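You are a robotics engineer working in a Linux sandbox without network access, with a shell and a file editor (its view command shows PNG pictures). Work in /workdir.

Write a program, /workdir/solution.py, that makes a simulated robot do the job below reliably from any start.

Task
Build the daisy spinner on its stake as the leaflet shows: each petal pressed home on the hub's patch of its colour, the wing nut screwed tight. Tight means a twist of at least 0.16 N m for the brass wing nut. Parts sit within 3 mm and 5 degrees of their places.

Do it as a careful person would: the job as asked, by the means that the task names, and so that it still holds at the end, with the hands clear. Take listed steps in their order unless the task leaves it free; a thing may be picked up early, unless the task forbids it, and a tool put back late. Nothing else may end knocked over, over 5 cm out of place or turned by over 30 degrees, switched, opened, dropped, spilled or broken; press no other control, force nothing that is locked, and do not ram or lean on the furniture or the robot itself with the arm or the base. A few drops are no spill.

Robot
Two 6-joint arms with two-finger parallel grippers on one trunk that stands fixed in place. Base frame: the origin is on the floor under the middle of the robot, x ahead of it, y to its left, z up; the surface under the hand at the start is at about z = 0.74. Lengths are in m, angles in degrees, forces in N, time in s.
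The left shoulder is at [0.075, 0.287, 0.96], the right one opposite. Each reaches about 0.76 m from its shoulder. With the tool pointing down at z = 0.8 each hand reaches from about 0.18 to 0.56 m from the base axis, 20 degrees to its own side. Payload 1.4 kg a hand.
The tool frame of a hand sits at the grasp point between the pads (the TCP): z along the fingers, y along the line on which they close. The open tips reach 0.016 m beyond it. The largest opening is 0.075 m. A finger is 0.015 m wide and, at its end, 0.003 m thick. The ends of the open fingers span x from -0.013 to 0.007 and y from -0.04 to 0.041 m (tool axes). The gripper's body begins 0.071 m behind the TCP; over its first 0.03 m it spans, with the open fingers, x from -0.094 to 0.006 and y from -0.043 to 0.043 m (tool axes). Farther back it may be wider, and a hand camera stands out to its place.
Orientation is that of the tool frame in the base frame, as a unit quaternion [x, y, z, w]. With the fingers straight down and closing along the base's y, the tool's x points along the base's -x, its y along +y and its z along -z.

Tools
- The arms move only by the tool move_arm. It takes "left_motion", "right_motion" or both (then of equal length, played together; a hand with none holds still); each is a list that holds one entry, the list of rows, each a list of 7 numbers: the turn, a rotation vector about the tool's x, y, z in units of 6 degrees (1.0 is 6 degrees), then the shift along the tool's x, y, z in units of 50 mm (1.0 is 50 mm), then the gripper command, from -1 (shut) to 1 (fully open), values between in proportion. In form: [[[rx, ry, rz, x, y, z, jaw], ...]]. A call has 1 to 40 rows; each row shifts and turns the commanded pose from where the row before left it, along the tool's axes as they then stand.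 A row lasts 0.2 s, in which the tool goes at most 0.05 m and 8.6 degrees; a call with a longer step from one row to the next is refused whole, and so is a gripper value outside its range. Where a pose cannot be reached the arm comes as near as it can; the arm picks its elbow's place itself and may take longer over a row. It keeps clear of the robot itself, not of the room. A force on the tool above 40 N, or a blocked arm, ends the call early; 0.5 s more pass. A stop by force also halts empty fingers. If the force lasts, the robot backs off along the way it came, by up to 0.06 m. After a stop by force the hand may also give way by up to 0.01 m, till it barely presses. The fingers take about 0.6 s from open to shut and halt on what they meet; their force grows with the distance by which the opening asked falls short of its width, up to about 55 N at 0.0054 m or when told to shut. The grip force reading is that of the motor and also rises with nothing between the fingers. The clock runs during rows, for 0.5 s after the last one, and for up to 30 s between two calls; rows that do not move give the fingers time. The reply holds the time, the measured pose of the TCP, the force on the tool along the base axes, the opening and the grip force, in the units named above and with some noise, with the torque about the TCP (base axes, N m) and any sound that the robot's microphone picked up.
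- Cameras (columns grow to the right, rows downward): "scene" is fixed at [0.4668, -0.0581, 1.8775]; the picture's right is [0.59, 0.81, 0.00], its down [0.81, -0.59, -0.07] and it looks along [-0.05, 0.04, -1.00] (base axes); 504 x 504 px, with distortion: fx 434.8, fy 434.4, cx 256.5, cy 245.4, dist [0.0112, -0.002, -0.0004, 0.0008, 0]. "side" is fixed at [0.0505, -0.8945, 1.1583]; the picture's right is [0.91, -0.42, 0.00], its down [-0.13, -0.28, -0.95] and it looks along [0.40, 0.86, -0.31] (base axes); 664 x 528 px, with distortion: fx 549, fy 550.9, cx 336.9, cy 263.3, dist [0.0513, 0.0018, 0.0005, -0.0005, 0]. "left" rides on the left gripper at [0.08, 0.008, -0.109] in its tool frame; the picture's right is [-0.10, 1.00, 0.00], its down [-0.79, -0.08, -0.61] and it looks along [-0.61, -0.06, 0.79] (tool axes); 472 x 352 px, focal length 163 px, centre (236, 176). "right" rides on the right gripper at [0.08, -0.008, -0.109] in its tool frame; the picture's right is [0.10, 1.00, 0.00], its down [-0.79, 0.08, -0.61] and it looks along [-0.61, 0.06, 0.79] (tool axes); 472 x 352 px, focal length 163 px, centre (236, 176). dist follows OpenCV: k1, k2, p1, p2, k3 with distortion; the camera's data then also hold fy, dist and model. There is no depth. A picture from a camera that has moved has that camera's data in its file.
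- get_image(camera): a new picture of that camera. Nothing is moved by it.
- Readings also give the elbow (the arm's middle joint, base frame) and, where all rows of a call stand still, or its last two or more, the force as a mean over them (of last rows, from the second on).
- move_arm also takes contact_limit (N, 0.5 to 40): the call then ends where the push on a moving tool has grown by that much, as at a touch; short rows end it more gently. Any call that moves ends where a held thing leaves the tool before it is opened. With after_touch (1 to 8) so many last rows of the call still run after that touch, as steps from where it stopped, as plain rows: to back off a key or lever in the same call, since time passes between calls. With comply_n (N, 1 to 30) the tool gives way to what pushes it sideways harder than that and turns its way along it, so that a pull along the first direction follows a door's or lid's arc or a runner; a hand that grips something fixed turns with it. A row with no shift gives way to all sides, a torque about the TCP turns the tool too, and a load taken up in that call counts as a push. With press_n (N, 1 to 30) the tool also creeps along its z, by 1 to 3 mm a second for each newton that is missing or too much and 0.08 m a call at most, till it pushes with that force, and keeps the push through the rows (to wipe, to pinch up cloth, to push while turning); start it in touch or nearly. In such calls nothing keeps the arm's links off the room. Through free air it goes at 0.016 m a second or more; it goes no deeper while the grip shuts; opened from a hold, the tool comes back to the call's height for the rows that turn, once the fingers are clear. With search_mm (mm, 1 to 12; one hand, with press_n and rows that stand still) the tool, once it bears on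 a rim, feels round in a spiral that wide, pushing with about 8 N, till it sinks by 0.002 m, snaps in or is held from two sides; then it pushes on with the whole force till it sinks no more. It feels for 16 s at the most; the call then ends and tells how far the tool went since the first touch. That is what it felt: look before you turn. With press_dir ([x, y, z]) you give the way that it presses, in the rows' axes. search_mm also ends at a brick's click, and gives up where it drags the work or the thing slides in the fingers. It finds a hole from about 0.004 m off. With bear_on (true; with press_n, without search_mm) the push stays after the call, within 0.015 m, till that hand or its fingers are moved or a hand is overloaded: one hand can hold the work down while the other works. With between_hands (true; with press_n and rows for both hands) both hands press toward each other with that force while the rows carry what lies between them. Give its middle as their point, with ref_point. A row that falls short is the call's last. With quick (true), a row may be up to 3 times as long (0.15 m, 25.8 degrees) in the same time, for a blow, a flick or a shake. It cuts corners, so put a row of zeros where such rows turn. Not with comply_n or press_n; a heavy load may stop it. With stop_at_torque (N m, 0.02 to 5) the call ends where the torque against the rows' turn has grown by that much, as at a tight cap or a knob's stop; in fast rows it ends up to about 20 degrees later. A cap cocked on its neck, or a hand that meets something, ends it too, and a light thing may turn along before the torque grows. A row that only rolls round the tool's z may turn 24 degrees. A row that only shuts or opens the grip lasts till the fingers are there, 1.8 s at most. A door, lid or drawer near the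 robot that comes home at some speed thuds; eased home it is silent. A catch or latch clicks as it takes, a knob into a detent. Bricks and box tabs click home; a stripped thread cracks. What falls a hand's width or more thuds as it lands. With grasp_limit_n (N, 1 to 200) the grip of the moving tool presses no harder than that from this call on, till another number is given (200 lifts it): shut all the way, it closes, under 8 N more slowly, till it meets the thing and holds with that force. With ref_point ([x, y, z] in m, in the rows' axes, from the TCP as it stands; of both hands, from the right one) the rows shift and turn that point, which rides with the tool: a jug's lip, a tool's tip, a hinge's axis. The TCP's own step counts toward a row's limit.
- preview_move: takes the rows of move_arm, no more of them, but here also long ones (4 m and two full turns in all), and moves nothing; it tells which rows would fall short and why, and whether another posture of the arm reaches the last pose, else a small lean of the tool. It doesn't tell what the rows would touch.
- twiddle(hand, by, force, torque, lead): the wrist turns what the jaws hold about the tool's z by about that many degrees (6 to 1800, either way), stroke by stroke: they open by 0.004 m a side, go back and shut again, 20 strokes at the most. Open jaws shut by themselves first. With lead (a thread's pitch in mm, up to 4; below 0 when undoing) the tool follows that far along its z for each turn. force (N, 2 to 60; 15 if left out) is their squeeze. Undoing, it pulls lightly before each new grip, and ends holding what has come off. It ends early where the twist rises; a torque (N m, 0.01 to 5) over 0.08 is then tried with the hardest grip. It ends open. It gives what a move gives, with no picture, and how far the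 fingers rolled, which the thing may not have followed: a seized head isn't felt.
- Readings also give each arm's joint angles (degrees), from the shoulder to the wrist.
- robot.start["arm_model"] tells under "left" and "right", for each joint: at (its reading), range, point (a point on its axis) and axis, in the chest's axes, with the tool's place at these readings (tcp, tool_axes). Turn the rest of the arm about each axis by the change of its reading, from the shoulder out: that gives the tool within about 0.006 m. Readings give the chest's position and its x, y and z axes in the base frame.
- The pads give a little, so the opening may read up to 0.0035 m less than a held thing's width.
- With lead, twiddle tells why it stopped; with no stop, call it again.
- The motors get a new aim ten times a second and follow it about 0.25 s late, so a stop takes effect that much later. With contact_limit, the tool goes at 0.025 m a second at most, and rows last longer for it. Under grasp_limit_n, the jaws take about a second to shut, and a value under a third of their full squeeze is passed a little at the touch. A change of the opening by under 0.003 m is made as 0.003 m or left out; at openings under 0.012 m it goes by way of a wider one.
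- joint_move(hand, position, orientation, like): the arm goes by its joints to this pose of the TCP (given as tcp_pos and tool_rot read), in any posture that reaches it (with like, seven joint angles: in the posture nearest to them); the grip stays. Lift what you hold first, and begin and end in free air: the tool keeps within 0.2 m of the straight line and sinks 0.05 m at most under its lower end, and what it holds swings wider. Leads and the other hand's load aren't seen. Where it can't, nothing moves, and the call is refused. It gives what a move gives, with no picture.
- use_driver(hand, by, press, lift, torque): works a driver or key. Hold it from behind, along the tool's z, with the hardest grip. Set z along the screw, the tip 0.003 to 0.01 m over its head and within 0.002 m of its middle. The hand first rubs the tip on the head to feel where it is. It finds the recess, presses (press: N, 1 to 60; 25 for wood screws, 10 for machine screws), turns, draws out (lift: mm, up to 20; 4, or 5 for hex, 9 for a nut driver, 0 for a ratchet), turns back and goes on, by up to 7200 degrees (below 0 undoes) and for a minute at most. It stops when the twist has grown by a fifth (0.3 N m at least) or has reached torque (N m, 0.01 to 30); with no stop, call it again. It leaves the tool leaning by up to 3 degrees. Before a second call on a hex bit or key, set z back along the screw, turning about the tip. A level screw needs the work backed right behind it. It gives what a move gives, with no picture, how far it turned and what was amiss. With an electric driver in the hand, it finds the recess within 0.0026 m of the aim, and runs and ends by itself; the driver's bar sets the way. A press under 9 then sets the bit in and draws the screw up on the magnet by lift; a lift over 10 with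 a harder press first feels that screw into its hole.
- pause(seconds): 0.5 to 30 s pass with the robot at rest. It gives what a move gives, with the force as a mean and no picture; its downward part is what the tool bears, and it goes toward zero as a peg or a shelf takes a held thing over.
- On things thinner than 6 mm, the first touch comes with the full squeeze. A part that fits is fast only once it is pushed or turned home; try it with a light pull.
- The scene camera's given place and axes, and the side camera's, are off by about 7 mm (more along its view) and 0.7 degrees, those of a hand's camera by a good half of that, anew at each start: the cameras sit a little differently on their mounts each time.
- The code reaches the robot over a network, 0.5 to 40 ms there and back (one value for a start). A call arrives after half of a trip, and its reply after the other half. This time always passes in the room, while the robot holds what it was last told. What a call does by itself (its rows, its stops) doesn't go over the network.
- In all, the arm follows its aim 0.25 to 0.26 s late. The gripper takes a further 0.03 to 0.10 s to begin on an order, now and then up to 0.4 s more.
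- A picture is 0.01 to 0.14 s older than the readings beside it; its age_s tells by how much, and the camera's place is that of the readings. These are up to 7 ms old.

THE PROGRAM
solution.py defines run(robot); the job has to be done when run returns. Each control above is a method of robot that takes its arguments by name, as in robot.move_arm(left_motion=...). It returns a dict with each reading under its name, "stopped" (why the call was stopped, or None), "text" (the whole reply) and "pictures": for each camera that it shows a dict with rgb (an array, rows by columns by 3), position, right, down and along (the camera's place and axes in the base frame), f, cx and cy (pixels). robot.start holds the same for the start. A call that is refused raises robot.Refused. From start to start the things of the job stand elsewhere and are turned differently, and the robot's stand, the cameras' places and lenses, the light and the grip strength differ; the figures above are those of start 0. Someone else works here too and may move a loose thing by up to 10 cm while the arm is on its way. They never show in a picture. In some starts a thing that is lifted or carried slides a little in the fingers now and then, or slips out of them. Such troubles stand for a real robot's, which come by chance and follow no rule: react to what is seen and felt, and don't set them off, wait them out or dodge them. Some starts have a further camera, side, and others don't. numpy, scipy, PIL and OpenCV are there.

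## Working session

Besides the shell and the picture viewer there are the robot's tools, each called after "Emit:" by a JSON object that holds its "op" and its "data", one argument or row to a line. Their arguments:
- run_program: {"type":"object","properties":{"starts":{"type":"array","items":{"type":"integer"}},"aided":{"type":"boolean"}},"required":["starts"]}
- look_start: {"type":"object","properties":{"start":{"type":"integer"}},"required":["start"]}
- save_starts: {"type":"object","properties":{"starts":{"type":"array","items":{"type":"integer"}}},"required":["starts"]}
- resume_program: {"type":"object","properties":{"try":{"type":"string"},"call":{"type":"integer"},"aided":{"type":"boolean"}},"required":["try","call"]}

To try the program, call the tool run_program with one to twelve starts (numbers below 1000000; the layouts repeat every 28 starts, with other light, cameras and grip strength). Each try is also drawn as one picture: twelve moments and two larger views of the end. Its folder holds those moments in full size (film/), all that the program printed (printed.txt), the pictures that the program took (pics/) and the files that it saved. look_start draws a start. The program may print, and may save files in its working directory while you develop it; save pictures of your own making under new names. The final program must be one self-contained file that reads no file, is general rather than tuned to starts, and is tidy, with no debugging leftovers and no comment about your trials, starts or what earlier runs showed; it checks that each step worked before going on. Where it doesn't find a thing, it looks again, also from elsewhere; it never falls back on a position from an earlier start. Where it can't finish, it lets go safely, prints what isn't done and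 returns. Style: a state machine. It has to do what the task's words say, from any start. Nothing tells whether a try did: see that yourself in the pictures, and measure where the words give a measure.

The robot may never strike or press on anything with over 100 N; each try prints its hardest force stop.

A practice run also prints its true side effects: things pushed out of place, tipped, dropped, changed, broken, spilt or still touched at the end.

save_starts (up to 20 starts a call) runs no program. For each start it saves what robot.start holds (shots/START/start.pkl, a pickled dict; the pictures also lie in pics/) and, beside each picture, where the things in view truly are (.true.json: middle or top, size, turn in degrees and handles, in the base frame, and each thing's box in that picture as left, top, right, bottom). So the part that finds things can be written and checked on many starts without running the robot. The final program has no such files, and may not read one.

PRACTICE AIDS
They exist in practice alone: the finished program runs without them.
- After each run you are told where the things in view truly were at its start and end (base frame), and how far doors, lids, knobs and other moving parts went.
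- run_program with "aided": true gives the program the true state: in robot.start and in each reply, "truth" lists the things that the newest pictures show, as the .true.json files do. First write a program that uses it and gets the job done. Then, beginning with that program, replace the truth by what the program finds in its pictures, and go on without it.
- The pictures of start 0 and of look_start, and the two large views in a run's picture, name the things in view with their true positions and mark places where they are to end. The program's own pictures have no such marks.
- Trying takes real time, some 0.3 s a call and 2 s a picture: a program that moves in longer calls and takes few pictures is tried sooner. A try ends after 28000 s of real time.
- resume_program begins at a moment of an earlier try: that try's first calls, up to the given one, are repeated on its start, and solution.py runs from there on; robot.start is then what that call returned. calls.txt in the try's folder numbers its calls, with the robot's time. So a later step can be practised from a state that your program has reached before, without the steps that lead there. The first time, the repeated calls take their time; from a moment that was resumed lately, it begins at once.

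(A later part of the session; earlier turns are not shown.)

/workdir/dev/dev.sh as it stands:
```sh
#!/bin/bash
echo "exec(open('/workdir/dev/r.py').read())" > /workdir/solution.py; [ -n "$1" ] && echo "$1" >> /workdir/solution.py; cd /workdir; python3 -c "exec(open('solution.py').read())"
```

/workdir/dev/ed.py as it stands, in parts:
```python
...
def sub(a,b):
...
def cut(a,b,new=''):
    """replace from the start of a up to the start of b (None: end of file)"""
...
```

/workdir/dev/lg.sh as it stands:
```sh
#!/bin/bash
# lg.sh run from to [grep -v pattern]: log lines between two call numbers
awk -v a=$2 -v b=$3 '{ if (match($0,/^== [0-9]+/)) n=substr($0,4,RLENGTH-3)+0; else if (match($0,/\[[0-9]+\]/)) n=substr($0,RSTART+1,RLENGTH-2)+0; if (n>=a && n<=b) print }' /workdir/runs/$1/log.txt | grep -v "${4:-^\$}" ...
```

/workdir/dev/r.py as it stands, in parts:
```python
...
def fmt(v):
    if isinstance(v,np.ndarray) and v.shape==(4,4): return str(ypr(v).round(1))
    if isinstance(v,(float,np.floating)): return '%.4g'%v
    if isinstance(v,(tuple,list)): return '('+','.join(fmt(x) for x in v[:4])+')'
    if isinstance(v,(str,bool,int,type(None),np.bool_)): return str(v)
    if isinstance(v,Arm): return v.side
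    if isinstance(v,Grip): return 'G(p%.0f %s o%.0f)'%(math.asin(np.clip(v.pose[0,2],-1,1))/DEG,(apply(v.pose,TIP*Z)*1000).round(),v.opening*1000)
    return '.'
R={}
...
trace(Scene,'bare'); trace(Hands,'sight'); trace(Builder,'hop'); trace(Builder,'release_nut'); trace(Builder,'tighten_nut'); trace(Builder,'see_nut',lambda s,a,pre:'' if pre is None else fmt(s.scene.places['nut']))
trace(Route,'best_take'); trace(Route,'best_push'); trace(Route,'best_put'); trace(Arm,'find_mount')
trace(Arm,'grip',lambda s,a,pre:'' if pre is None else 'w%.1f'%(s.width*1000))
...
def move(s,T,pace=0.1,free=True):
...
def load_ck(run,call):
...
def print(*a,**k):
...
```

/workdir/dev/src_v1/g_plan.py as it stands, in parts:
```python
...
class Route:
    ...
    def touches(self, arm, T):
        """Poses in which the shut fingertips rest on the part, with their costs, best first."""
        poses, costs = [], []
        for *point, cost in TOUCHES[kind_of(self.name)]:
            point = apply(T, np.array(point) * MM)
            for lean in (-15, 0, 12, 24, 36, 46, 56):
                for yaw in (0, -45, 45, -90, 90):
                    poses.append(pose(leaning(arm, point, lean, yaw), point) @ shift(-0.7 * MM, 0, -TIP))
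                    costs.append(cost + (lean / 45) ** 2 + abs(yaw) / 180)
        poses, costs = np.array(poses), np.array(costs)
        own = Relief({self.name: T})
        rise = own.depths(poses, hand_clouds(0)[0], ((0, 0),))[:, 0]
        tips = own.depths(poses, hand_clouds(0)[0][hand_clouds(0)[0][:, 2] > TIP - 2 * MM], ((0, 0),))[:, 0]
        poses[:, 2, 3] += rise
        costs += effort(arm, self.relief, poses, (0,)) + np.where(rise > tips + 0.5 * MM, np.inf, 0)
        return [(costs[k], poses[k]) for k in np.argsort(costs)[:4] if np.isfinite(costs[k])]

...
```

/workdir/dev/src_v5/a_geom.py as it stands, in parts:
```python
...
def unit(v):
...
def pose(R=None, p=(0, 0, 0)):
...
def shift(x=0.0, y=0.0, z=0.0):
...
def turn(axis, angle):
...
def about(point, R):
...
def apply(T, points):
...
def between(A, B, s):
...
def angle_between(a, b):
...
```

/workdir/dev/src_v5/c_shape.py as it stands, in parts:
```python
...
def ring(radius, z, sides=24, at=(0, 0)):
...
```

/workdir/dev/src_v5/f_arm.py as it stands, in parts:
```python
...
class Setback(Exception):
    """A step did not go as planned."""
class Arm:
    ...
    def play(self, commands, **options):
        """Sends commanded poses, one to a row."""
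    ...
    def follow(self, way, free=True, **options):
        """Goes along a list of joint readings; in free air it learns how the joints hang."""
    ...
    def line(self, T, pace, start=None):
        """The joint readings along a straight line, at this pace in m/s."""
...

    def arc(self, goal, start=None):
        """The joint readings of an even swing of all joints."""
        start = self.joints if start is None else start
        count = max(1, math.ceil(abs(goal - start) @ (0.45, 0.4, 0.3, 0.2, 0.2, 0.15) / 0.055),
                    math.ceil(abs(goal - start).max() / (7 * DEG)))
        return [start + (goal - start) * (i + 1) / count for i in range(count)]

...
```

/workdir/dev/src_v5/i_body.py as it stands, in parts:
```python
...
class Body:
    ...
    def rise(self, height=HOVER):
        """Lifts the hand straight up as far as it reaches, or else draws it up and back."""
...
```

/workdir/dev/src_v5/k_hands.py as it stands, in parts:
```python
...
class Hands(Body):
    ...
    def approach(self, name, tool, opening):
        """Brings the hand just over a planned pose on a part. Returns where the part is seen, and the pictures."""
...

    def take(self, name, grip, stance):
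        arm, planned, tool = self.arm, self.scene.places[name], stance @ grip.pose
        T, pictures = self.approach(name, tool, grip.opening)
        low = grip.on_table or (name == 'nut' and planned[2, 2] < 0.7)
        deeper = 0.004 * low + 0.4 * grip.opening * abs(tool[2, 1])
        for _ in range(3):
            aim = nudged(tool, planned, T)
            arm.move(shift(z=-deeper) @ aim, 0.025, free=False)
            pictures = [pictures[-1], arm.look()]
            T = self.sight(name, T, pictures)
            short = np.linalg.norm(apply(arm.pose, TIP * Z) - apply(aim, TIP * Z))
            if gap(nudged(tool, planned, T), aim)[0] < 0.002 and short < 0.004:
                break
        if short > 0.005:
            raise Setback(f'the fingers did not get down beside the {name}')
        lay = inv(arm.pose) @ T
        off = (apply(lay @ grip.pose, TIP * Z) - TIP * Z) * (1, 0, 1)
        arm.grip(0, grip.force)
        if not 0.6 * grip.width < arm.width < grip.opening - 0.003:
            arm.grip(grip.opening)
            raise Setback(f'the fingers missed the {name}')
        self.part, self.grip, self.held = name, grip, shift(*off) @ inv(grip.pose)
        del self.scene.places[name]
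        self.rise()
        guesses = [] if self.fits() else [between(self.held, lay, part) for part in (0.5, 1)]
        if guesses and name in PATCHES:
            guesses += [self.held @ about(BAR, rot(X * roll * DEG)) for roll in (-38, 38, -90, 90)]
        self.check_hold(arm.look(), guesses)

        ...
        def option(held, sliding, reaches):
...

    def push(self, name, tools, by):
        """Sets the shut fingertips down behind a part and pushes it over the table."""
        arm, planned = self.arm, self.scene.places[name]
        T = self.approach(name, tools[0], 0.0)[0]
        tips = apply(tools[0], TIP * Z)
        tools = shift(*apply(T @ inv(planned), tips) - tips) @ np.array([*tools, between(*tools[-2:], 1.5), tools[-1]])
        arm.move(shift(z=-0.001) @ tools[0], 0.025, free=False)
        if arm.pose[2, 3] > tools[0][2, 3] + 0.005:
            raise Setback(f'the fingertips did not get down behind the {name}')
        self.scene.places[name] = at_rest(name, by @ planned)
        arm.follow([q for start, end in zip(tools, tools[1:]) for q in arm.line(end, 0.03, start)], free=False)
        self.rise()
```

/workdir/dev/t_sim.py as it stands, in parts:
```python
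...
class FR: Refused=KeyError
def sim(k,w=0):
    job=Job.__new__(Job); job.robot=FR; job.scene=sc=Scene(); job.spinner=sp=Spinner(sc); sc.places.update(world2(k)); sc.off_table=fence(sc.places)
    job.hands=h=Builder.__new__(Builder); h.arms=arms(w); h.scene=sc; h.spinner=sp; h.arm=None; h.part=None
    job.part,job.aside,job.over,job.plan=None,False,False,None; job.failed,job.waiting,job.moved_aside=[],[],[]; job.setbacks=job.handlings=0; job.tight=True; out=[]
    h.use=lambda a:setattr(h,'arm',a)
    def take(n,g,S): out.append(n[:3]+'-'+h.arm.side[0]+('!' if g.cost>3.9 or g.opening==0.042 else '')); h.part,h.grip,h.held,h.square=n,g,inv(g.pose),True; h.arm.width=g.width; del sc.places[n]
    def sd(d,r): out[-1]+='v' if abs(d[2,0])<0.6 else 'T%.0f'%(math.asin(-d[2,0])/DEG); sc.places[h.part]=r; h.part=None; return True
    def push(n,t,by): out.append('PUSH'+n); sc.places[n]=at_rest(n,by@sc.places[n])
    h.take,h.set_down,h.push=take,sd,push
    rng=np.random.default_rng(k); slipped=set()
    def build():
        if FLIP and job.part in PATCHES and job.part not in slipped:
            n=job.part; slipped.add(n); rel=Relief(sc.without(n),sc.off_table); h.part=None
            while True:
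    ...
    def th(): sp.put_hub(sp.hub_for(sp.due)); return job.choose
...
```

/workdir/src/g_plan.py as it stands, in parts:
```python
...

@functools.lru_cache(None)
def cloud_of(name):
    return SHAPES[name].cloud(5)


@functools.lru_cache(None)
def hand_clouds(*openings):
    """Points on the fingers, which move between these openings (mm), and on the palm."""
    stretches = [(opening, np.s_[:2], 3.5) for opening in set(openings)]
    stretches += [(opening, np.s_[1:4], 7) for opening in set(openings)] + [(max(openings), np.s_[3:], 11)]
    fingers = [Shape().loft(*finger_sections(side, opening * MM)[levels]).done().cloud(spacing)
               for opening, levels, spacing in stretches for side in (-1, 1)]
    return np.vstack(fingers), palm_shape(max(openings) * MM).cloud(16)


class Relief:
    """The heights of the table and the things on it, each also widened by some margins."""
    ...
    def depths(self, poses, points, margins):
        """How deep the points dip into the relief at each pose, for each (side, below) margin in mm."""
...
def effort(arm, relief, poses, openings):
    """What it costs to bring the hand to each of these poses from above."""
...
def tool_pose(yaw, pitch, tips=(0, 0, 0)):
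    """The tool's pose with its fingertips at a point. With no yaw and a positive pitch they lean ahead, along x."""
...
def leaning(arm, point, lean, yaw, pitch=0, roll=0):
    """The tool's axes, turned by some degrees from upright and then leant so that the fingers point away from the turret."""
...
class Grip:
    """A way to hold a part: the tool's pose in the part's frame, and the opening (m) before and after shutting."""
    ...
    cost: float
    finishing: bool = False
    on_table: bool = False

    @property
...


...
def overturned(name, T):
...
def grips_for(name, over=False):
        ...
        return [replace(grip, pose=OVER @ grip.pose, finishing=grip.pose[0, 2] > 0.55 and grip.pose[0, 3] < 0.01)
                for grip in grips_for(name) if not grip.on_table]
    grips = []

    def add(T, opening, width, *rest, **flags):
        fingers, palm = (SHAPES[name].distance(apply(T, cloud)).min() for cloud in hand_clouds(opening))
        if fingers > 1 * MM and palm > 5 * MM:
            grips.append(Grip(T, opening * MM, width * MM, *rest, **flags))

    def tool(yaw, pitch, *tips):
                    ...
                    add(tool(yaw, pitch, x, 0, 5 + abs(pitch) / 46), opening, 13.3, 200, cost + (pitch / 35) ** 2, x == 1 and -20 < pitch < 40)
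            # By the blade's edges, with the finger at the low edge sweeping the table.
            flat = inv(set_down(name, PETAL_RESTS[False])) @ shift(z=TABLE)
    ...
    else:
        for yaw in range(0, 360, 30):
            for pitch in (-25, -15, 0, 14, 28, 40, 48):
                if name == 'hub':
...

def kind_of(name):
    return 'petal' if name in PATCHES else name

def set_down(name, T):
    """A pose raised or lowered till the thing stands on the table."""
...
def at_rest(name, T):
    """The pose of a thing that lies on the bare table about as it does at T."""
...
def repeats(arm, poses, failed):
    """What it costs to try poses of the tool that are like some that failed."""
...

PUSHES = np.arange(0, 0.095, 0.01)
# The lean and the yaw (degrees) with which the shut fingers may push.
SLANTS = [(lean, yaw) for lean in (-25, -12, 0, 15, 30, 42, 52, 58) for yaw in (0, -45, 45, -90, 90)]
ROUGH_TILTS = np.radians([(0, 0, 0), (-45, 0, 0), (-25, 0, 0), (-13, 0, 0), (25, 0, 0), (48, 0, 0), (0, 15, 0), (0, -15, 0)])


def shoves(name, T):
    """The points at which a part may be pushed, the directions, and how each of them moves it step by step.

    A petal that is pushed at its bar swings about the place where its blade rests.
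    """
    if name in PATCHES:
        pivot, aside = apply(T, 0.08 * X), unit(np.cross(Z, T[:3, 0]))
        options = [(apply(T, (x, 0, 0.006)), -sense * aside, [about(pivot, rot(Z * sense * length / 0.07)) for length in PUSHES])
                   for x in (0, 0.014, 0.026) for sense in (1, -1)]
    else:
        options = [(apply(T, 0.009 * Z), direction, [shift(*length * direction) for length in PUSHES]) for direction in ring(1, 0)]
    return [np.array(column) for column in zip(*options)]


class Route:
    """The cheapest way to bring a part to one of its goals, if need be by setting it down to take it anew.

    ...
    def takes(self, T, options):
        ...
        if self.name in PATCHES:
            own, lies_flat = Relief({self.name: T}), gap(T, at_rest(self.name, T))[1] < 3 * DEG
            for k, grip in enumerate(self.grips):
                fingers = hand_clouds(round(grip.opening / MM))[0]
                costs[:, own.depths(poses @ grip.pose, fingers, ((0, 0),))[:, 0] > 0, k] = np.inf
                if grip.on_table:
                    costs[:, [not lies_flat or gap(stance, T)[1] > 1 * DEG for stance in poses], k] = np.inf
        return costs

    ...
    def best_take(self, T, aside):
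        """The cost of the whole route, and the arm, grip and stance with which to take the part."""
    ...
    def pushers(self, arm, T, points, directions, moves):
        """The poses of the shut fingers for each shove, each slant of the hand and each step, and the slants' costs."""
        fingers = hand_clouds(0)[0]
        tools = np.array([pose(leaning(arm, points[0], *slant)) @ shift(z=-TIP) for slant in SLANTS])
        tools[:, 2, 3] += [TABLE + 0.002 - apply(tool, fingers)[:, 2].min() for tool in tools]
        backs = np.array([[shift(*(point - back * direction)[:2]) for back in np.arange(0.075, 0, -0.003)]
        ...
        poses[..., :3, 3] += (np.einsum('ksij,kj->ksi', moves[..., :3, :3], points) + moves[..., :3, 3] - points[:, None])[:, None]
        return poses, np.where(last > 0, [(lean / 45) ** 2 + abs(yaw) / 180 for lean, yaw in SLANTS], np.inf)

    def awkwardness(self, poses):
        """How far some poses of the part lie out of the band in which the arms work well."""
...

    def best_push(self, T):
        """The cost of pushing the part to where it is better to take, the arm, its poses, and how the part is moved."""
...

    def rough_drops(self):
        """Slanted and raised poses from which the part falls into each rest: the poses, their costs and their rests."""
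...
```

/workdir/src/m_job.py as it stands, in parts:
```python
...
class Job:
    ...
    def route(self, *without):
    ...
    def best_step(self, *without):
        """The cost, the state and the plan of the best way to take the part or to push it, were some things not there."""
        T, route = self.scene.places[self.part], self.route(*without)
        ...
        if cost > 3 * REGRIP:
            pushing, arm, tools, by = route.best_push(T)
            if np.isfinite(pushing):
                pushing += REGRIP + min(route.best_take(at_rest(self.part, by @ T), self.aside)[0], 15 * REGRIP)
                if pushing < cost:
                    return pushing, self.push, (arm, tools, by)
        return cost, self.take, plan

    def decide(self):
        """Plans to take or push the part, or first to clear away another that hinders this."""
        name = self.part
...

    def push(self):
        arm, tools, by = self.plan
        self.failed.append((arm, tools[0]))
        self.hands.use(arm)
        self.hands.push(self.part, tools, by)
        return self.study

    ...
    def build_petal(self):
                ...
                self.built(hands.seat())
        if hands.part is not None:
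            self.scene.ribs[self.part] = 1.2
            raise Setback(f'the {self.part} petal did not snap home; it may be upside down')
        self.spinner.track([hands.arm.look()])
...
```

```bash
cd /workdir; f(){ W=900 dev/lg.sh $1 $2 $3 "$4" | sed -E 's/\(\((left|right).*\) -> / .. -> /' | cut -c1-150; }; declare -f f > /tmp/f.sh; f 051_start14 100 352 "update \(hub\|red\|yel\|gre\|blu\|pur\|cen\|nut\|fir\|sec\)\|sight \|recover\|calibrate\|choose\|search\|study\|bare\|decide o" | awk 'NR<6 || NR>18' | head -90; echo; f 051_start42 98 104
```

```text
 [101] down miss [0.1 -0.4 1.2] F[-1. -1. 3.]
 [102] grip 0.0537 -> None w54.0
 [109] update orange -> 0.7898 [-136.2 0. -13. 717.9 138.3 741.6] rib -2.0
 [109] best_take [-136.2 0. -13. 717.9 138.3 741.6] True -> (inf,None,None,None) 
 [109] best_push [-136.2 0. -13. 717.9 138.3 741.6] -> (inf,None,None,None) 
 [136] best_take [-136.2 0. -13. 717.9 138.4 741.6] True -> (inf,None,None,None) 
 [136] best_push [-136.2 0. -13. 717.9 138.4 741.6] -> (inf,None,None,None) 
[136] decide: there is no way to get hold of the orange
 [139] update orange -> 0.7133 [-136. -0. -13. 717.7 138. 741.6] rib -2.0
 [145] update orange -> 0.7961 [-136.2 -0. -13. 718.2 138.6 741.6] rib -2.0
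 [145] best_take [-136.2 -0. -13. 718.2 138.6 741.6] True -> (inf,None,None,None) 
 [145] best_push [-136.2 -0. -13. 718.2 138.6 741.6] -> (inf,None,None,None) 
[145] decide: there is no way to get hold of the orange
 [148] update orange -> 0.7125 [-136. -0. -13. 717.7 138. 741.6] rib -2.0
 [154] update orange -> 0.7408 [-136.3 0. -13. 718. 138.1 741.6] rib -2.0
 [154] best_take [-136.3 0. -13. 718. 138.1 741.6] True -> (inf,None,None,None) 
 [154] best_push [-136.3 0. -13. 718. 138.1 741.6] -> (31.53,left,.,[16.4 0. 0. 50.1 -182.7 0. ]) 
 [154] best_take [-120. 0. -13. 700.1 152.2 741.6] True -> (inf,None,None,None) 
== 154 t306 cpu57 push orange aside left
 [160] down miss [2.1 -0.9 3.1] F[-2. -0. 0.]
 [168] update orange -> 0.5948 [-138.1 0. -13. 712.1 142.7 741.6] rib -2.0
 [168] best_take [-138.1 0. -13. 712.1 142.7 741.6] True -> (inf,None,None,None) 
 [168] best_push [-138.1 0. -13. 712.1 142.7 741.6] -> (18.65,left,.,[-24.6 0. 0. 21.9 279.3 0. ]) 
 [168] best_take [-162.6 0. -13. 729. 113.2 741.6] True -> (27.79,left,G(p-44 [75. -0. 8.] o58),[-162.6 0. -13. 729. 113.2 741.6]) 
== 168 t328 cpu62 push orange aside left
 [174] down miss [1.4 -0.2 2.2] F[-2. 0. 0.]
 [182] update orange -> 0.8555 [178.4 0. -13. 725.6 109.2 741.6] rib -2.0
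 [182] best_take [178.4 0. -13. 725.6 109.2 741.6] True -> (23.13,left,G(p-36 [75. -0. 8.] o58),[178.4 0. -13. 725.6 109.2 741.6]) 
 [182] best_push [178.4 0. -13. 725.6 109.2 741.6] -> (14.27,left,.,[-16.4 0. 0. -5.2 186.5 0. ]) 
 [182] best_take [162. 0. -13. 721.8 86.8 741.6] True -> (24.37,left,G(p-44 [75. -0. 8.] o58),[162. 0. -13. 721.8 86.8 741.6]) 
== 182 t352 cpu67 take orange aside left
 [188] down miss [1.1 -0.2 10. ] F[-4. 2. 3.]
 [190] down miss [3.2 -0.8 8.7] F[-0. -0. 2.]
 [192] grip 0 12 -> None w45.8
 ! [193] stopped in row 3 (left hand): the held thing left the tool; the commanded pose is now the measured one None []
[193] take: the left arm was stopped in row 3 (left hand): the held thing left the tool; the commanded pose is now the measured one
 [194] grip 0 -> None w20.5
== 194 t368 cpu67 carry orange aside left
 [194] best_put left G(p-36 [73. -1. 9.] o58) True -> ([90. 0. -13. 329. 84.1 741.6],[90. 0. -13. 329. 84.1 741.6]) 
[197] carry: the orange has slipped out of the fingers
 [198] grip 0 -> None w0.0
 [201] update orange -> 0.7501 [179.4 0. -13. 726.8 110.9 741.6] rib -0.3
 [207] update orange -> 0.7824 [179.2 0. -13. 726.8 111.4 741.6] rib -2.0
 [207] best_take [179.2 0. -13. 726.8 111.4 741.6] True -> (29.39,left,G(p-44 [75. -0. 8.] o58),[179.2 0. -13. 726.8 111.4 741.6]) 
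 [207] best_push [179.2 0. -13. 726.8 111.4 741.6] -> (16.45,left,.,[-24.6 0. 0. 11.7 279. 0. ]) 
 [207] best_take [154.6 0. -13. 719.1 78.3 741.6] True -> (26.22,left,G(p-44 [75. -0. 8.] o58),[154.6 0. -13. 719.1 78.3 741.6]) 
== 207 t396 cpu74 take orange aside left
 [213] down miss [2.4 -0.2 9.6] F[-1. -1. 1.]
 [215] grip 0 12 -> None w45.8
 ! [216] stopped in row 4 (left hand): the held thing left the tool; the commanded pose is now the measured one None []
[216] take: the left arm was stopped in row 4 (left hand): the held thing left the tool; the commanded pose is now the measured one
 [217] grip 0 -> None w0.0
 [220] update orange -> 0.7738 [178.5 0. -13. 727.1 112.5 741.6] rib -0.3
 [226] update orange -> 0.6872 [178.2 0. -13. 727.8 113. 741.6] rib -1.8
 [226] best_take [178.2 0. -13. 727.8 113. 741.6] True -> (34.92,left,G(p-36 [75. -0. 8.] o58),[178.2 0. -13. 727.8 113. 741.6]) 
 [226] best_push [178.2 0. -13. 727.8 113. 741.6] -> (18.11,left,.,[-24.6 0. 0. 10.6 279.7 0. ]) 
 [226] best_take [153.6 0. -13. 719.5 80. 741.6] True -> (27.8,left,G(p-44 [75. -0. 8.] o58),[153.6 0. -13. 719.5 80. 741.6]) 
== 226 t430 cpu79 take orange aside left
 [232] down miss [0.2 0.6 8.9] F[-2. -0. 4.]
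 [234] grip 0 12 -> None w45.4
 ! [235] stopped in row 3 (left hand): the held thing left the tool; the commanded pose is now the measured one None []
[235] take: the left arm was stopped in row 3 (left hand): the held thing left the tool; the commanded pose is now the measured one
 [236] grip 0 -> None w14.3
== 236 t444 cpu80 carry orange aside left
 [236] best_put left G(p-36 [75. -1. 9.] o58) True -> ([-150. 0. -13. 411.4 243.5 741.6],[-150. 0. -13. 411.4 243.5 741.6]) 
[239] carry: the orange has slipped out of the fingers
 [240] grip 0 -> None w0.0
 [243] update orange -> 0.7378 [175.3 0. -13. 730.4 115.4 741.6] rib -0.3
 [249] update orange -> 0.8311 [175. 0. -13. 730.1 116. 741.6] rib -2.0
 [249] best_take [175. 0. -13. 730.1 116. 741.6] True -> (38.07,left,G(p-44 [75. -0. 8.] o58),[175. 0. -13. 730.1 116. 741.6]) 
 [249] best_push [175. 0. -13. 730.1 116. 741.6] -> (19.76,left,.,[-24.6 0. 0. 7.7 281.4 0. ]) 
 [249] best_take [150.4 0. -13. 720. 83.5 741.6] True -> (28.53,left,G(p-44 [75. -0. 8.] o58),[150.4 0. -13. 720. 83.5 741.6]) 
== 249 t472 cpu86 take orange aside left
 [255] down miss [1.1 -0.7 8.3] F[-4. 1. 4.]
 ! [257] stopped in row 1 (left hand): the held thing left the tool; the commanded pose is now the measured one None []
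 [258] grip 0 12 -> None w0.0
 [259] grip 0.058 -> None w58.3
[259] take: the fingers missed the orange
 [263] update orange -> 0.766 [165.3 0. -13. 733.8 116.5 741.6] rib -0.3
 [269] update orange -> 0.8189 [165.7 0. -13. 734.1 118.2 741.6] rib -2.0
 [269] best_take [165.7 0. -13. 734.1 118.2 741.6] True -> (34.44,left,G(p-44 [75. -0. 8.] o58),[165.7 0. -13. 734.1 118.2 741.6]) 
 [269] best_push [165.7 0. -13. 734.1 118.2 741.6] -> (20.74,left,.,[-16.4 0. 0. -12.3 190.7 0. ]) 
 [269] best_take [149.3 0. -13. 725.4 97.2 741.6] True -> (29.02,left,G(p-44 [75. -0. 8.] o58),[149.3 0. -13. 725.4 97.2 741.6]) 
== 269 t507 cpu89 take orange aside left
 [275] down miss [0.7 0.4 8.6] F[-5. 2. 4.]
 [277] grip 0 12 -> None w45.4
 ! [278] stopped in row 3 (left hand): the held thing left the tool; the commanded pose is now the measured one None []
[278] take: the left arm was stopped in row 3 (left hand): the held thing left the tool; the commanded pose is now the measured one
 [279] grip 0 -> None w17.5
== 279 t520 cpu89 carry orange aside left

 [98] check_hold -> 0.817 chg [-0. -1.2 2.4 0.1 0.4 -0.4] plan [-0. -1.2 2.4 0.1 -0.1 -2.2] w44.9
== 98 t173 cpu34 carry nut aside left
 [98] best_put left G(p-1 [0. -3. 23.] o58) True -> ([180. 0. 90. 389. 387. 754.4],[180. 0. 90. 389. 387. 748.4]) 
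 ! [100] stopped in row 5 (left hand): the held thing left the tool; the commanded pose is now the measured one None []
[100] carry: the left arm was stopped in row 5 (left hand): the held thing left the tool; the commanded pose is now the measured one
== 100 t184 cpu44 recover nut aside left
 [101] grip 0 -> None w24.0
== 101 t185 cpu44 carry nut aside left
 [101] best_put left G(p-1 [0. -3. 23.] o58) True -> ([180. 0. 90. 451. 329. 754.4],[180. 0. 90. 451. 329. 748.4]) 
[104] carry: the nut has slipped out of the fingers
== 104 t198 cpu52 recover nut aside left
```

```bash
cd /workdir; . /tmp/f.sh; for r in 051_start14 051_start42 051_start9 051_start37; do echo "-- $r"; f $r 0 999 | awk '/^== .* (take|push) orange/{p=1; print prev; next} /^== /{if($5!="carry")p=0} /best_take/{if(!seen)prev=$0; seen=1} /^== .*decide/{seen=0} /best_push/{pp=$0} p&&/grip 0 [12]|! |check_hold/{print}' | cut -c1-125 | tail -n $([ $r = 051_start14 ] && echo 14 || echo 30); done
```

```text
-- 051_start14
 [249] best_take [175. 0. -13. 730.1 116. 741.6] True -> (38.07,left,G(p-44 [75. -0. 8.] o58),[175. 0. -13. 730.1 116. 741.6]
 ! [257] stopped in row 1 (left hand): the held thing left the tool; the commanded pose is now the measured one None []
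 [258] grip 0 12 -> None w0.0
 [269] best_take [165.7 0. -13. 734.1 118.2 741.6] True -> (34.44,left,G(p-44 [75. -0. 8.] o58),[165.7 0. -13. 734.1 118.2 74
 [277] grip 0 12 -> None w45.4
 ! [278] stopped in row 3 (left hand): the held thing left the tool; the commanded pose is now the measured one None []
 [292] best_take [168.4 0. -13. 738. 122.9 741.6] True -> (42,left,G(p-50 [76. -0. 9.] o58),[168.4 0. -13. 738. 122.9 741.6])
 [313] best_take [168.3 0. -13. 737.6 122.8 741.6] True -> (49.36,left,G(p-44 [75. -0. 8.] o58),[168.3 0. -13. 737.6 122.8 74
 ! [321] stopped in row 1 (left hand): the held thing left the tool; the commanded pose is now the measured one None []
 [322] grip 0 12 -> None w0.8
 [333] best_take [166.6 0. -13. 741.8 125.9 741.6] True -> (50.69,left,G(p-50 [76. -0. 9.] o58),[166.6 0. -13. 741.8 125.9 74
 [341] grip 0 12 -> None w46.0
 [343] check_hold -> 0.3777 chg [0.9 -0.7 0.9 1.3 -1.1 -0.4] plan [0.9 -0.7 0.9 4.7 -0.7 -1.5] w46.0
 [346] check_hold -> 0.3756 chg [0.3 -0.3 0.5 0.6 -1. -0.2] plan [1.2 -1. 1.4 5.4 -1.7 -1.7] w46.0
-- 051_start42
 [213] best_take [-135.4 0. -13. 732. 136.8 741.6] True -> (inf,None,None,None) 
 [227] best_take [-136.9 0. -13. 731.3 138.2 741.6] True -> (inf,None,None,None) 
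 [241] best_take [-137.4 0. -13. 731.1 138.3 741.6] True -> (inf,None,None,None) 
 [255] best_take [-139. -0. -13. 730.9 138.2 741.6] True -> (inf,None,None,None) 
 [269] best_take [-140.1 0. -13. 731. 138.7 741.6] True -> (inf,None,None,None) 
 [283] best_take [-140.5 0. -13. 730.8 138.5 741.6] True -> (inf,None,None,None) 
 [297] best_take [-138.3 0. -13. 719. 147.3 741.6] True -> (inf,None,None,None) 
 [311] best_take [-167.8 -0. -13. 734.7 87.9 741.6] True -> (inf,None,None,None) 
 [325] best_take [140.3 0. -13. 721.3 38.3 741.6] True -> (17.71,left,G(p-50 [24. 0. 7.] o28),[140.3 0. -7. 720.9 37.9 741.4]
 [343] best_take [140.2 0. -13. 720.6 38.3 741.6] True -> (24.5,left,G(p-44 [75. -0. 8.] o58),[140.2 0. -13. 720.6 38.3 741.6
 [351] grip 0 12 -> None w45.9
 [353] check_hold -> 0.2459 chg [0. 0. 0. 0. 0. 0.] plan [0. 0. 0. -0.1 0.3 -0.8] w45.9
 [356] check_hold -> 0.2394 chg [0. 0. 0. 0. 0. 0.] plan [0. 0. 0. -0.1 0.3 -0.8] w45.0
-- 051_start9
 [101] best_take [-120.8 0. -13. 706.6 404.1 741.6] True -> (14.8,left,G(p-50 [1. 0. 7.] o28),[-140.8 0. 0. 710.6 400.9 741.4
 [111] grip 0 200 -> None w13.5
 [113] check_hold -> 0.378 chg [1.1 -4.4 -0.1 0.4 0. -2.5] plan [1.1 -4.4 -0.1 -0.1 0. 0.1] w13.5
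 [116] check_hold -> 0.529 chg [-0.2 0.9 0. -0.4 0.1 1.3] plan [0.9 -3.5 -0.1 -0.6 0.1 1.4] w13.5
-- 051_start37
 [103] best_take [-120.7 0. -13. 709.7 416.1 741.6] True -> (15.72,left,G(p-44 [0. 0. 6.] o28),[-140.7 0. 11. 714.4 412.1 741
 [111] grip 0 200 -> None w13.4
 [113] check_hold -> 0.3679 chg [-1. -8.6 1.3 2.4 -0.4 -5.1] plan [-1. -8.6 1.3 1.4 -0.4 -4.2] w13.4
 [116] check_hold -> 0.4734 chg [2.1 1.9 -0.3 0.3 0.4 4. ] plan [1.1 -6.7 1.1 1.1 0. -0.2] w13.4
```

```bash
cd /workdir; . /tmp/f.sh; f 051_start42 213 343 | grep "best_push\|down miss\|\] [a-z]*:\|update orange" | cut -c1-130 | awk '!/update/ || n++%1==0' | head -40; cat dev/sh.py | head -30; ls runs/051_start42/pics | head -5; ls runs/051_start42/pics | wc -l
```

```text
 [213] update orange -> 0.8267 [-135.4 0. -13. 732. 136.8 741.6] rib -2.0
 [213] best_push [-135.4 0. -13. 732. 136.8 741.6] -> (33.41,left,.,[16.4 0. 0. 50.1 -187. 0. ]) 
 [219] down miss [2.4 -0.7 3.6] F[-2. 0. 0.]
 [227] update orange -> 0.8415 [-136.9 0. -13. 731.3 138.2 741.6] rib -2.0
 [227] best_push [-136.9 0. -13. 731.3 138.2 741.6] -> (40.91,left,.,[16.4 0. 0. 50.8 -186.3 0. ]) 
 [233] down miss [0.8 0.1 3.3] F[-2. -1. 1.]
 [241] update orange -> 0.8304 [-137.4 0. -13. 731.1 138.3 741.6] rib -2.0
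 [241] best_push [-137.4 0. -13. 731.1 138.3 741.6] -> (48.25,left,.,[16.4 0. 0. 50.9 -186.1 0. ]) 
 [247] down miss [0.7 -0.6 2.6] F[-2. 1. 1.]
 [255] update orange -> 0.84 [-139. -0. -13. 730.9 138.2 741.6] rib -2.0
 [255] best_push [-139. -0. -13. 730.9 138.2 741.6] -> (51.49,left,.,[16.4 0. 0. 51.4 -185.5 0. ]) 
 [261] down miss [-0.2 -1.5 2.6] F[-2. 1. 0.]
 [269] update orange -> 0.8376 [-140.1 0. -13. 731. 138.7 741.6] rib -2.0
 [269] best_push [-140.1 0. -13. 731. 138.7 741.6] -> (60.09,left,.,[16.4 0. 0. 51.8 -185.2 0. ]) 
 [275] down miss [1.9 -1.7 3.4] F[-3. 1. 1.]
 [283] update orange -> 0.8518 [-140.5 0. -13. 730.8 138.5 741.6] rib -2.0
 [283] best_push [-140.5 0. -13. 730.8 138.5 741.6] -> (62.18,left,.,[16.4 0. 0. 51.8 -185. 0. ]) 
 [289] down miss [-0.7 -0.9 0.1] F[-4. 1. 0.]
 [297] update orange -> 0.8332 [-138.3 0. -13. 719. 147.3 741.6] rib -2.0
 [297] best_push [-138.3 0. -13. 719. 147.3 741.6] -> (17.96,left,.,[-57.3 0. 0. 223.9 598. 0. ]) 
 [303] down miss [2.2 -1.2 3.6] F[-1. -0. -0.]
 [311] update orange -> 0.752 [-167.8 -0. -13. 734.7 87.9 741.6] rib -2.0
 [311] best_push [-167.8 -0. -13. 734.7 87.9 741.6] -> (25.57,left,.,[-40.9 0. 0. 114. 447.4 0. ]) 
 [317] down miss [1.2 -0.7 0.7] F[-2. 1. -0.]
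 [325] update orange -> 0.779 [140.3 0. -13. 721.3 38.3 741.6] rib -2.0
 [331] down miss [2.2 -1.4 5.3] F[-2. 1. 0.]
[332] take: the orange is not where it was
 [337] update orange -> 0.8556 [140.9 0. -13. 718.5 40.3 741.6] rib -0.3
 [343] update orange -> 0.7585 [140.2 0. -13. 720.6 38.3 741.6] rib -1.2
 [343] best_push [140.2 0. -13. 720.6 38.3 741.6] -> (28.95,left,.,[-16.4 0. 0. 1.5 189.4 0. ]) 
exec(open('/workdir/dev/h.py').read()); exec(open('/workdir/dev/pic.py').read())
a=sys.argv; show(a[1],eval('['+a[2]+']'),int(a[3]) if len(a)>3 else 3,float(a[4]) if len(a)>4 else 1,eval(a[5]) if len(a)>5 else None)
000_left.json
000_left.png
000_right.json
000_right.png
000_scene.json
226
```

```bash
cd /workdir; cat > /tmp/e2.py <<'P'
exec(open('/workdir/dev/ed.py').read())
cut("            # By the blade's edges, with the finger","    else:\n        for yaw in range(0, 360, 30):")
sub("""    finishing: bool = False
    on_table: bool = False
""","""    finishing: bool = False
""")
sub("""                for grip in grips_for(name) if not grip.on_table]""","""                for grip in grips_for(name)]""")
sub("""    def add(T, opening, width, *rest, **flags):""","""    def add(T, opening, width, *rest):""")
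sub("""            grips.append(Grip(T, opening * MM, width * MM, *rest, **flags))""","""            grips.append(Grip(T, opening * MM, width * MM, *rest))""")
sub("""def kind_of(name):
""",'''@functools.lru_cache(None)
def edge_grips(name):
    """Grips on the edges of a lying petal's blade, which draw it over the table but are too unsure to lift it."""
    level, grips = inv(set_down(name, PETAL_RESTS[False])) @ shift(z=TABLE), []
    for skew in (0, -15, 15):
        for pitch, roll in ((0, 8), (24, 8), (36, 8), (44, 8), (50, 8), (53, 14)):
            for x, cost in ((74, 0), (82, 2), (89, 8)):
                T = shift(x * MM, 1.6 * MM) @ turn(X, roll * DEG) @ tool_pose((180 + skew) * DEG, pitch * DEG)
                T = shift(z=1 * MM - apply(T, hand_clouds(58)[0])[:, 2].min()) @ T
                grips.append(Grip(level @ T, 0.058, 0.045, 7, 4 + cost + abs(skew) / 8 + (pitch / 35) ** 2))
    return grips


def kind_of(name):
''')
cut("def shoves(name, T):","class Route:",'''def shoves(name, T):
    """The points at which a part may be pushed, the directions, and how each of them moves it step by step.

    A petal that is pushed at its bar swings about the place where its blade rests, and the other way round.
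    """
    if name in PATCHES:
        aside = unit(np.cross(Z, T[:3, 0]))
        options = [(apply(T, (x, 0, 0.006)), sense * aside,
                    [about(apply(T, pivot * X), rot(Z * sense * length / (x - pivot))) for length in PUSHES])
                   for x, pivot in ((0, 0.075), (0.014, 0.08), (0.026, 0.085), (0.075, 0), (0.088, 0)) for sense in (1, -1)]
    else:
        options = [(apply(T, 0.009 * Z), direction, moves) for direction, moves in zip(ring(1, 0), SHIFTS)]
    return [np.array(column) for column in zip(*options)]


''')
sub("""PUSHES = np.arange(0, 0.095, 0.01)
""","""PUSHES = np.arange(0, 0.095, 0.01)
SHIFTS = np.array([[shift(*length * direction) for length in PUSHES] for direction in ring(1, 0)])
""")
sub("""            own, lies_flat = Relief({self.name: T}), gap(T, at_rest(self.name, T))[1] < 3 * DEG
""","""            own = Relief({self.name: T})
""")
sub("""                if grip.on_table:
                    costs[:, [not lies_flat or gap(stance, T)[1] > 1 * DEG for stance in poses], k] = np.inf
""","")
cut("    def best_push(self, T):","    def rough_drops(self):",'''    def gripping(self, poses, grips):
        """The least cost of one of some grips, with either arm, on the part at each pose."""
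        return np.min([(self.efforts(arm, self.relief, poses, grips) + [grip.cost for grip in grips]).min(1) for arm in self.arms], 0)

    def outcomes(self, T, moves, drags=()):
        """The cost of going on after each step of some ways to slide the part: by taking it, or else by sliding it further."""
        dips = Relief(self.places, self.off_table).depths((moves @ T).reshape(-1, 4, 4), cloud_of(self.name), ((0, -2.5), (8, -2.5)))
        dips = dips.reshape(*moves.shape[:2], 2)
        caught = np.maximum.accumulate(dips[..., 0] > np.maximum(0, dips[0, 0, 0] + 0.0025 - PUSHES / 5), 1)
        values = np.where(caught, np.inf, 25 * PUSHES + 0.4 * np.cumsum(dips[..., 1] > 0, 1))
        values[:, :2] = np.inf
        free = np.isfinite(values)
        if free.any():
            ends = moves[free] @ at_rest(self.name, T)
            further = np.where(self.awkwardness(ends) < self.awkwardness(T) - 0.01, 0, self.gripping(ends, drags) if drags else np.inf)
            values[free] += np.minimum(self.gripping(ends, self.grips), 12 + 100 * self.awkwardness(ends) + further)
        return values

    def best_slide(self, T):
        """The cost of sliding the part to where it is better to take, the arm, its poses, how the part is moved, and the grip.

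        Without a grip, the shut fingers push.
        """
        lies_flat = self.name in PATCHES and not self.over and gap(T, at_rest(self.name, T))[1] < 3 * DEG
        drags, options = edge_grips(self.name) if lies_flat else [], []

        def consider(arm, poses, costs, moves, values, grips):
            openings = (grips[0].opening, grips[0].width) if grips else (0,)
            efforts = effort(arm, self.relief, poses.reshape(-1, 4, 4), openings).reshape(poses.shape[:3])
            costs = (costs + repeats(arm, poses[:, :, 0], self.failed))[..., None] + values[:, None] + np.maximum.accumulate(efforts, 2)
            way, k, step = np.unravel_index(costs.argmin(), costs.shape)
            options.append((float(costs.min()), arm, poses[way, k, :step + 1], moves[way, step], grips[k] if grips else None))

        points, directions, moves = shoves(self.name, T)
        values = self.outcomes(T, moves, drags)
        for arm in self.arms:
            consider(arm, *self.pushers(arm, T, points, directions, moves), moves, values, [])
            grips = [grip for grip, cost in zip(drags, self.efforts(arm, self.relief, [T], drags)[0]) if np.isfinite(cost)]
            if grips:
                poses = SHIFTS[:, None] @ np.array([T @ grip.pose for grip in grips])[:, None]
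                consider(arm, poses, np.array([grip.cost for grip in grips]), SHIFTS, self.outcomes(T, SHIFTS), grips)
        return min(options, key=lambda option: option[0])

''')
cut("    def push(self, name, tools, by):\n        \"\"\"Sets the shut",None,'''    def slide(self, name, tools, by, grip):
        """Sets the fingertips down on the table beside a part, and pushes it along or draws it with a grip."""
        arm, planned = self.arm, self.scene.places[name]
        T = self.approach(name, tools[0], grip.opening if grip else 0.0)[0]
        tips = apply(tools[0], TIP * Z)
        tools = shift(*apply(T @ inv(planned), tips) - tips) @ np.array([*tools, between(*tools[-2:], 1.5), tools[-1]])
        low = shift(z=-0.007 if grip else -0.005) @ tools
        arm.move(low[0], 0.025, free=False)
        if arm.pose[2, 3] > tools[0][2, 3] + 0.005:
            raise Setback(f'the fingertips did not get down beside the {name}')
        if grip:
            self.close_on(name, grip)
        self.scene.places[name] = at_rest(name, by @ planned)
        arm.follow([q for start, end in zip(low, low[1:]) for q in arm.line(end, 0.03, start)], free=False)
        if grip:
            arm.grip(grip.opening)
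        self.rise()
''')
sub("""        low = grip.on_table or (name == 'nut' and planned[2, 2] < 0.7)
        deeper = 0.004 * low + 0.4 * grip.opening * abs(tool[2, 1])
""","""        deeper = 0.004 * (name == 'nut' and planned[2, 2] < 0.7) + 0.4 * grip.opening * abs(tool[2, 1])
""")
sub("""        arm.grip(0, grip.force)
        if not 0.6 * grip.width < arm.width < grip.opening - 0.003:
            arm.grip(grip.opening)
            raise Setback(f'the fingers missed the {name}')
        self.part""","""        self.close_on(name, grip)
        self.part""")
sub("""    def take(self, name, grip, stance):
""","""    def close_on(self, name, grip):
        self.arm.grip(0, grip.force)
        if not 0.6 * grip.width < self.arm.width < grip.opening - 0.003:
            self.arm.grip(grip.opening)
            raise Setback(f'the fingers missed the {name}')

    def take(self, name, grip, stance):
""")
sub("""            pushing, arm, tools, by = route.best_push(T)
            if np.isfinite(pushing):
                pushing += REGRIP + min(route.best_take(at_rest(self.part, by @ T), self.aside)[0], 15 * REGRIP)
                if pushing < cost:
                    return pushing, self.push, (arm, tools, by)
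""","""            sliding, arm, tools, by, grip = route.best_slide(T)
            if np.isfinite(sliding):
                sliding += REGRIP + min(route.best_take(at_rest(self.part, by @ T), self.aside)[0], 15 * REGRIP)
                if sliding < cost:
                    return sliding, self.slide, (arm, tools, by, grip)
""")
sub("the best way to take the part or to push it, were","the best way to take or slide the part, were")
sub('"""Plans to take or push the part,','"""Plans to take or slide the part,')
sub("""    def push(self):
        arm, tools, by = self.plan
        self.failed.append((arm, tools[0]))
        self.hands.use(arm)
        self.hands.push(self.part, tools, by)
""","""    def slide(self):
        arm, tools, by, grip = self.plan
        self.failed.append((arm, tools[0]))
        self.hands.use(arm)
        self.hands.slide(self.part, tools, by, grip)
""")
sub("""            if hands.part is not None:
                hands.arm.grip(0)
""","""            if hands.part is not None:
                hands.arm.wait(2.0)
""")
sub('''    def arc(self, goal, start=None):
''','''    def wait(self, seconds):
        """Stands still, which gives the fingers time to shut on nothing."""
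        self.play([self.command] * round(seconds / 0.2))

    def arc(self, goal, start=None):
''')
P
python3 /tmp/e2.py; sed -i "s/trace(Route,'best_push')/trace(Route,'best_slide')/" dev/r.py; python3 - <<'P'
s=open('/workdir/dev/t_sim.py').read()
s=s.replace("def push(n,t,by): out.append('PUSH'+n);","def push(n,t,by,g): out.append(('DRAG' if g else 'PUSH')+n[:3]+h.arm.side[0]+'(%.0f,%.0f,%.0f)'%(ypr(by@sc.places[n])[0],*(by@sc.places[n])[:2,3]*1000));").replace("h.take,h.set_down,h.push=","h.take,h.set_down,h.slide=")
open('/workdir/dev/t_sim.py','w').write(s)
s=open('/workdir/dev/r.py').read()
s=s.replace("for x in v[:4])","for x in v[:5])").replace("    if isinstance(v,(tuple,list)): return","    if isinstance(v,list) and v and isinstance(v[0],tuple): return '.'\n    if isinstance(v,(tuple,list)): return")
open('/workdir/dev/r.py','w').write(s)
P
grep -n "def ring" -A4 src/*.py; (timeout 500 python3 dev/t_sim.py 14 9 > /tmp/o1 2>&1 &); timeout 500 python3 dev/t_sim.py 4 15; sleep 5; cat /tmp/o1
```

```text
src/c_shape.py:3:def ring(radius, z, sides=24, at=(0, 0)):
src/c_shape.py-4-    a = np.arange(sides) * 2 * math.pi / sides
src/c_shape.py-5-    return np.column_stack([at[0] + radius * np.cos(a), at[1] + radius * np.sin(a), np.full(sides, z)])
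src/c_shape.py-6-
src/c_shape.py-7-
4 51s 18 blu-rv cen-lv DRAGorar(-163,712,-70) ora-rv hub-l yel-lv yel-l ora-lv ora-l red-rv red-l pur-lv pur-l blu-l gre-l cen-r nut-rv nut-r
15 27s 15 pur-lv nut-rv red-rv ora-rv hub-l yel-r ora-r red-l pur-l blu-rv blu-l gre-lv gre-r cen-l nut-r
14 48s 18 pur-lv nut-lv PUSHoral(-48,600,144) ora-lv hub-l yel-rv yel-l ora-l cen-lv red-l pur-l blu-rv blu-l gre-lv gre-l cen-l nut-lv nut-l
9 30s 17 pur-lv cen-lv ora-l!v PUSHredr(-35,547,2) red-lv hub-l yel-l ora-l red-l pur-l blu-rv blu-l gre-lv gre-l cen-l nut-lv nut-l
```

```bash
cd /workdir; cat > dev/t_ck.py <<'P'
"""t_ck.py run:call ...: plans on from a checkpoint with perfect hands, till the part is taken"""
exec(open('/workdir/dev/r.py').read())
class FR: Refused=KeyError
R['r']=FR
for a in sys.argv[1:]:
    run,call=a.split(':'); job,name=load_ck(run,int(call)); sc=job.scene; sc.__dict__.setdefault('table_top',np.ones(CELLS,bool)); n=job.part; job.failed=[]; out=[]; t0=time.time()
    job.over=overturned(n,sc.places[n])
    for _ in range(6):
        cost,state,plan=job.best_step()
        if not np.isfinite(cost): out.append('NONE'); break
        if state.__name__=='take': out.append('take %.0f %s'%(cost,fmt(plan[:2]))); break
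        arm,tools,by,g=plan; T=sc.places[n]; sc.places[n]=at_rest(n,by@T)
        out.append('%s %.0f %s tip%s lean%.0f n%d -> %s'%(fmt(g) if g else 'push',cost,arm.side,(apply(inv(T)@tools[0],TIP*Z)*1000).round()[:2],angle_between(tools[0][:3,2],-Z)/DEG,len(tools),ypr(sc.places[n]).round()[[0,3,4]]))
    print(a,name,'%.0fs'%(time.time()-t0),*out,sep='\n   ')
P
(python3 dev/t_ck.py 051_start4:105 051_start32:103 051_start60:103 > /tmp/o1 2>&1 &) ; python3 dev/t_ck.py 051_start14:109 051_start42:213 051_start14:207; sleep 5; cat /tmp/o1
```

```text
051_start14:109
   decide
   4s
   push 137 left tip[ -0. -14.] lean52 n3 -> [-152.  730.  122.]
   G(p-42 [74. -0.  8.] o58) 58 left tip[74. -0.] lean47 n10 -> [-152.  706.  209.]
   take 15 (left,G(p-44 [23.  0.  6.] o28))
051_start42:213
   decide
   3s
   push 129 left tip[26. 59.] lean58 n3 -> [-116.  709.  153.]
   push 25 left tip[14. 32.] lean52 n10 -> [-38. 611. 131.]
   take 11 (left,G(p36 [2. 0. 6.] o28))
051_start14:207
   decide
   2s
   G(p-44 [73. -0.  8.] o58) 29 left tip[73. -0.] lean45 n10 -> [179. 649. 156.]
   take 11 (left,G(p-36 [12.  0.  6.] o28))
051_start4:105
   decide
   4s
   push 154 right tip[ 88. -34.] lean52 n3 -> [-151.  777.   -6.]
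   G(p-53 [89. -1. 12.] o58) 81 right tip[89. -1.] lean54 n10 -> [-151.  714.  -70.]
   take 27 (right,G(p-50 [24.  0.  7.] o28))
051_start32:103
   decide
   4s
   push 157 right tip[ 88. -34.] lean52 n4 -> [-145.  799.    6.]
   G(p-53 [89. -1. 12.] o58) 78 right tip[89. -1.] lean54 n10 -> [-145.  721.  -39.]
   take 21 (right,G(p-50 [24.  0.  7.] o28))
051_start60:103
   decide
   3s
   push 154 right tip[88. 36.] lean52 n5 -> [170. 771. -28.]
   G(p-53 [89. -1. 12.] o58) 148 left tip[89. -1.] lean54 n4 -> [170. 745. -13.]
   G(p-48 [74. -0.  9.] o58) 37 left tip[74. -0.] lean52 n10 -> [170. 667.  32.]
   take 14 (left,G(p-44 [23.  0.  6.] o28))
```

```bash
cd /workdir; cat > /tmp/e3.py <<'P'
exec(open('/workdir/dev/ed.py').read())
sub("""# The lean and the yaw (degrees) with which the shut fingers may push.
SLANTS = [(lean, yaw) for lean in (-25, -12, 0, 15, 30, 42, 52, 58) for yaw in (0, -45, 45, -90, 90)]
""","""# How the shut fingers may stand as they push: their lean ahead and aside, and their spin (degrees).
SLANTS = [(ahead, aside, spin) for ahead in (-25, -12, 0, 15, 30, 42, 52, 58) for aside in (0, -22, 22) for spin in (0, -45, 45, -90, 90)]
""")
sub("""        tools = np.array([pose(leaning(arm, points[0], *slant)) @ shift(z=-TIP) for slant in SLANTS])
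""","""        tools = np.array([pose(leaning(arm, points[0], ahead, 0, 0, aside)) @ turn(Z, spin * DEG) @ shift(z=-TIP) for ahead, aside, spin in SLANTS])
""")
sub("""        return poses, np.where(last > 0, [(lean / 45) ** 2 + abs(yaw) / 180 for lean, yaw in SLANTS], np.inf)
""","""        # Fingers that slant over the part tend to ride up on it.
        riding = 8 * np.maximum(0, -directions @ tools[:, :3, 2].T) ** 2
        return poses, np.where(last > 0, riding + [(ahead / 45) ** 2 + abs(aside) / 40 + abs(spin) / 180 for ahead, aside, spin in SLANTS], np.inf)
""")
P
python3 /tmp/e3.py; (python3 dev/t_ck.py 051_start4:105 051_start32:103 051_start60:103 > /tmp/o1 2>&1 &) ; python3 dev/t_ck.py 051_start14:109 051_start42:213 051_start14:207; sleep 8; cat /tmp/o1
```

```text
051_start14:109
   decide
   2s
   push 33 left tip[26. 36.] lean55 n10 -> [-49. 601. 144.]
   take 12 (left,G(p36 [2. 0. 6.] o28))
051_start42:213
   decide
   2s
   push 35 left tip[26. 36.] lean55 n10 -> [-48. 615. 140.]
   take 11 (left,G(p36 [2. 0. 6.] o28))
051_start14:207
   decide
   2s
   G(p-44 [73. -0.  8.] o58) 29 left tip[73. -0.] lean45 n10 -> [179. 649. 156.]
   take 11 (left,G(p-36 [12.  0.  6.] o28))
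051_start4:105
   decide
   5s
   push 154 right tip[ 88. -34.] lean52 n3 -> [-151.  777.   -6.]
   G(p-53 [89. -1. 12.] o58) 81 right tip[89. -1.] lean54 n10 -> [-151.  714.  -70.]
   take 27 (right,G(p-50 [24.  0.  7.] o28))
051_start32:103
   decide
   5s
   push 157 right tip[ 88. -34.] lean52 n4 -> [-145.  799.    6.]
   G(p-53 [89. -1. 12.] o58) 78 right tip[89. -1.] lean54 n10 -> [-145.  721.  -39.]
   take 21 (right,G(p-50 [24.  0.  7.] o28))
051_start60:103
   decide
   4s
   push 154 right tip[88. 36.] lean52 n5 -> [170. 771. -28.]
   G(p-53 [89. -1. 12.] o58) 148 left tip[89. -1.] lean54 n4 -> [170. 745. -13.]
   G(p-48 [74. -0.  9.] o58) 37 left tip[74. -0.] lean52 n10 -> [170. 667.  32.]
   take 14 (left,G(p-44 [23.  0.  6.] o28))
```

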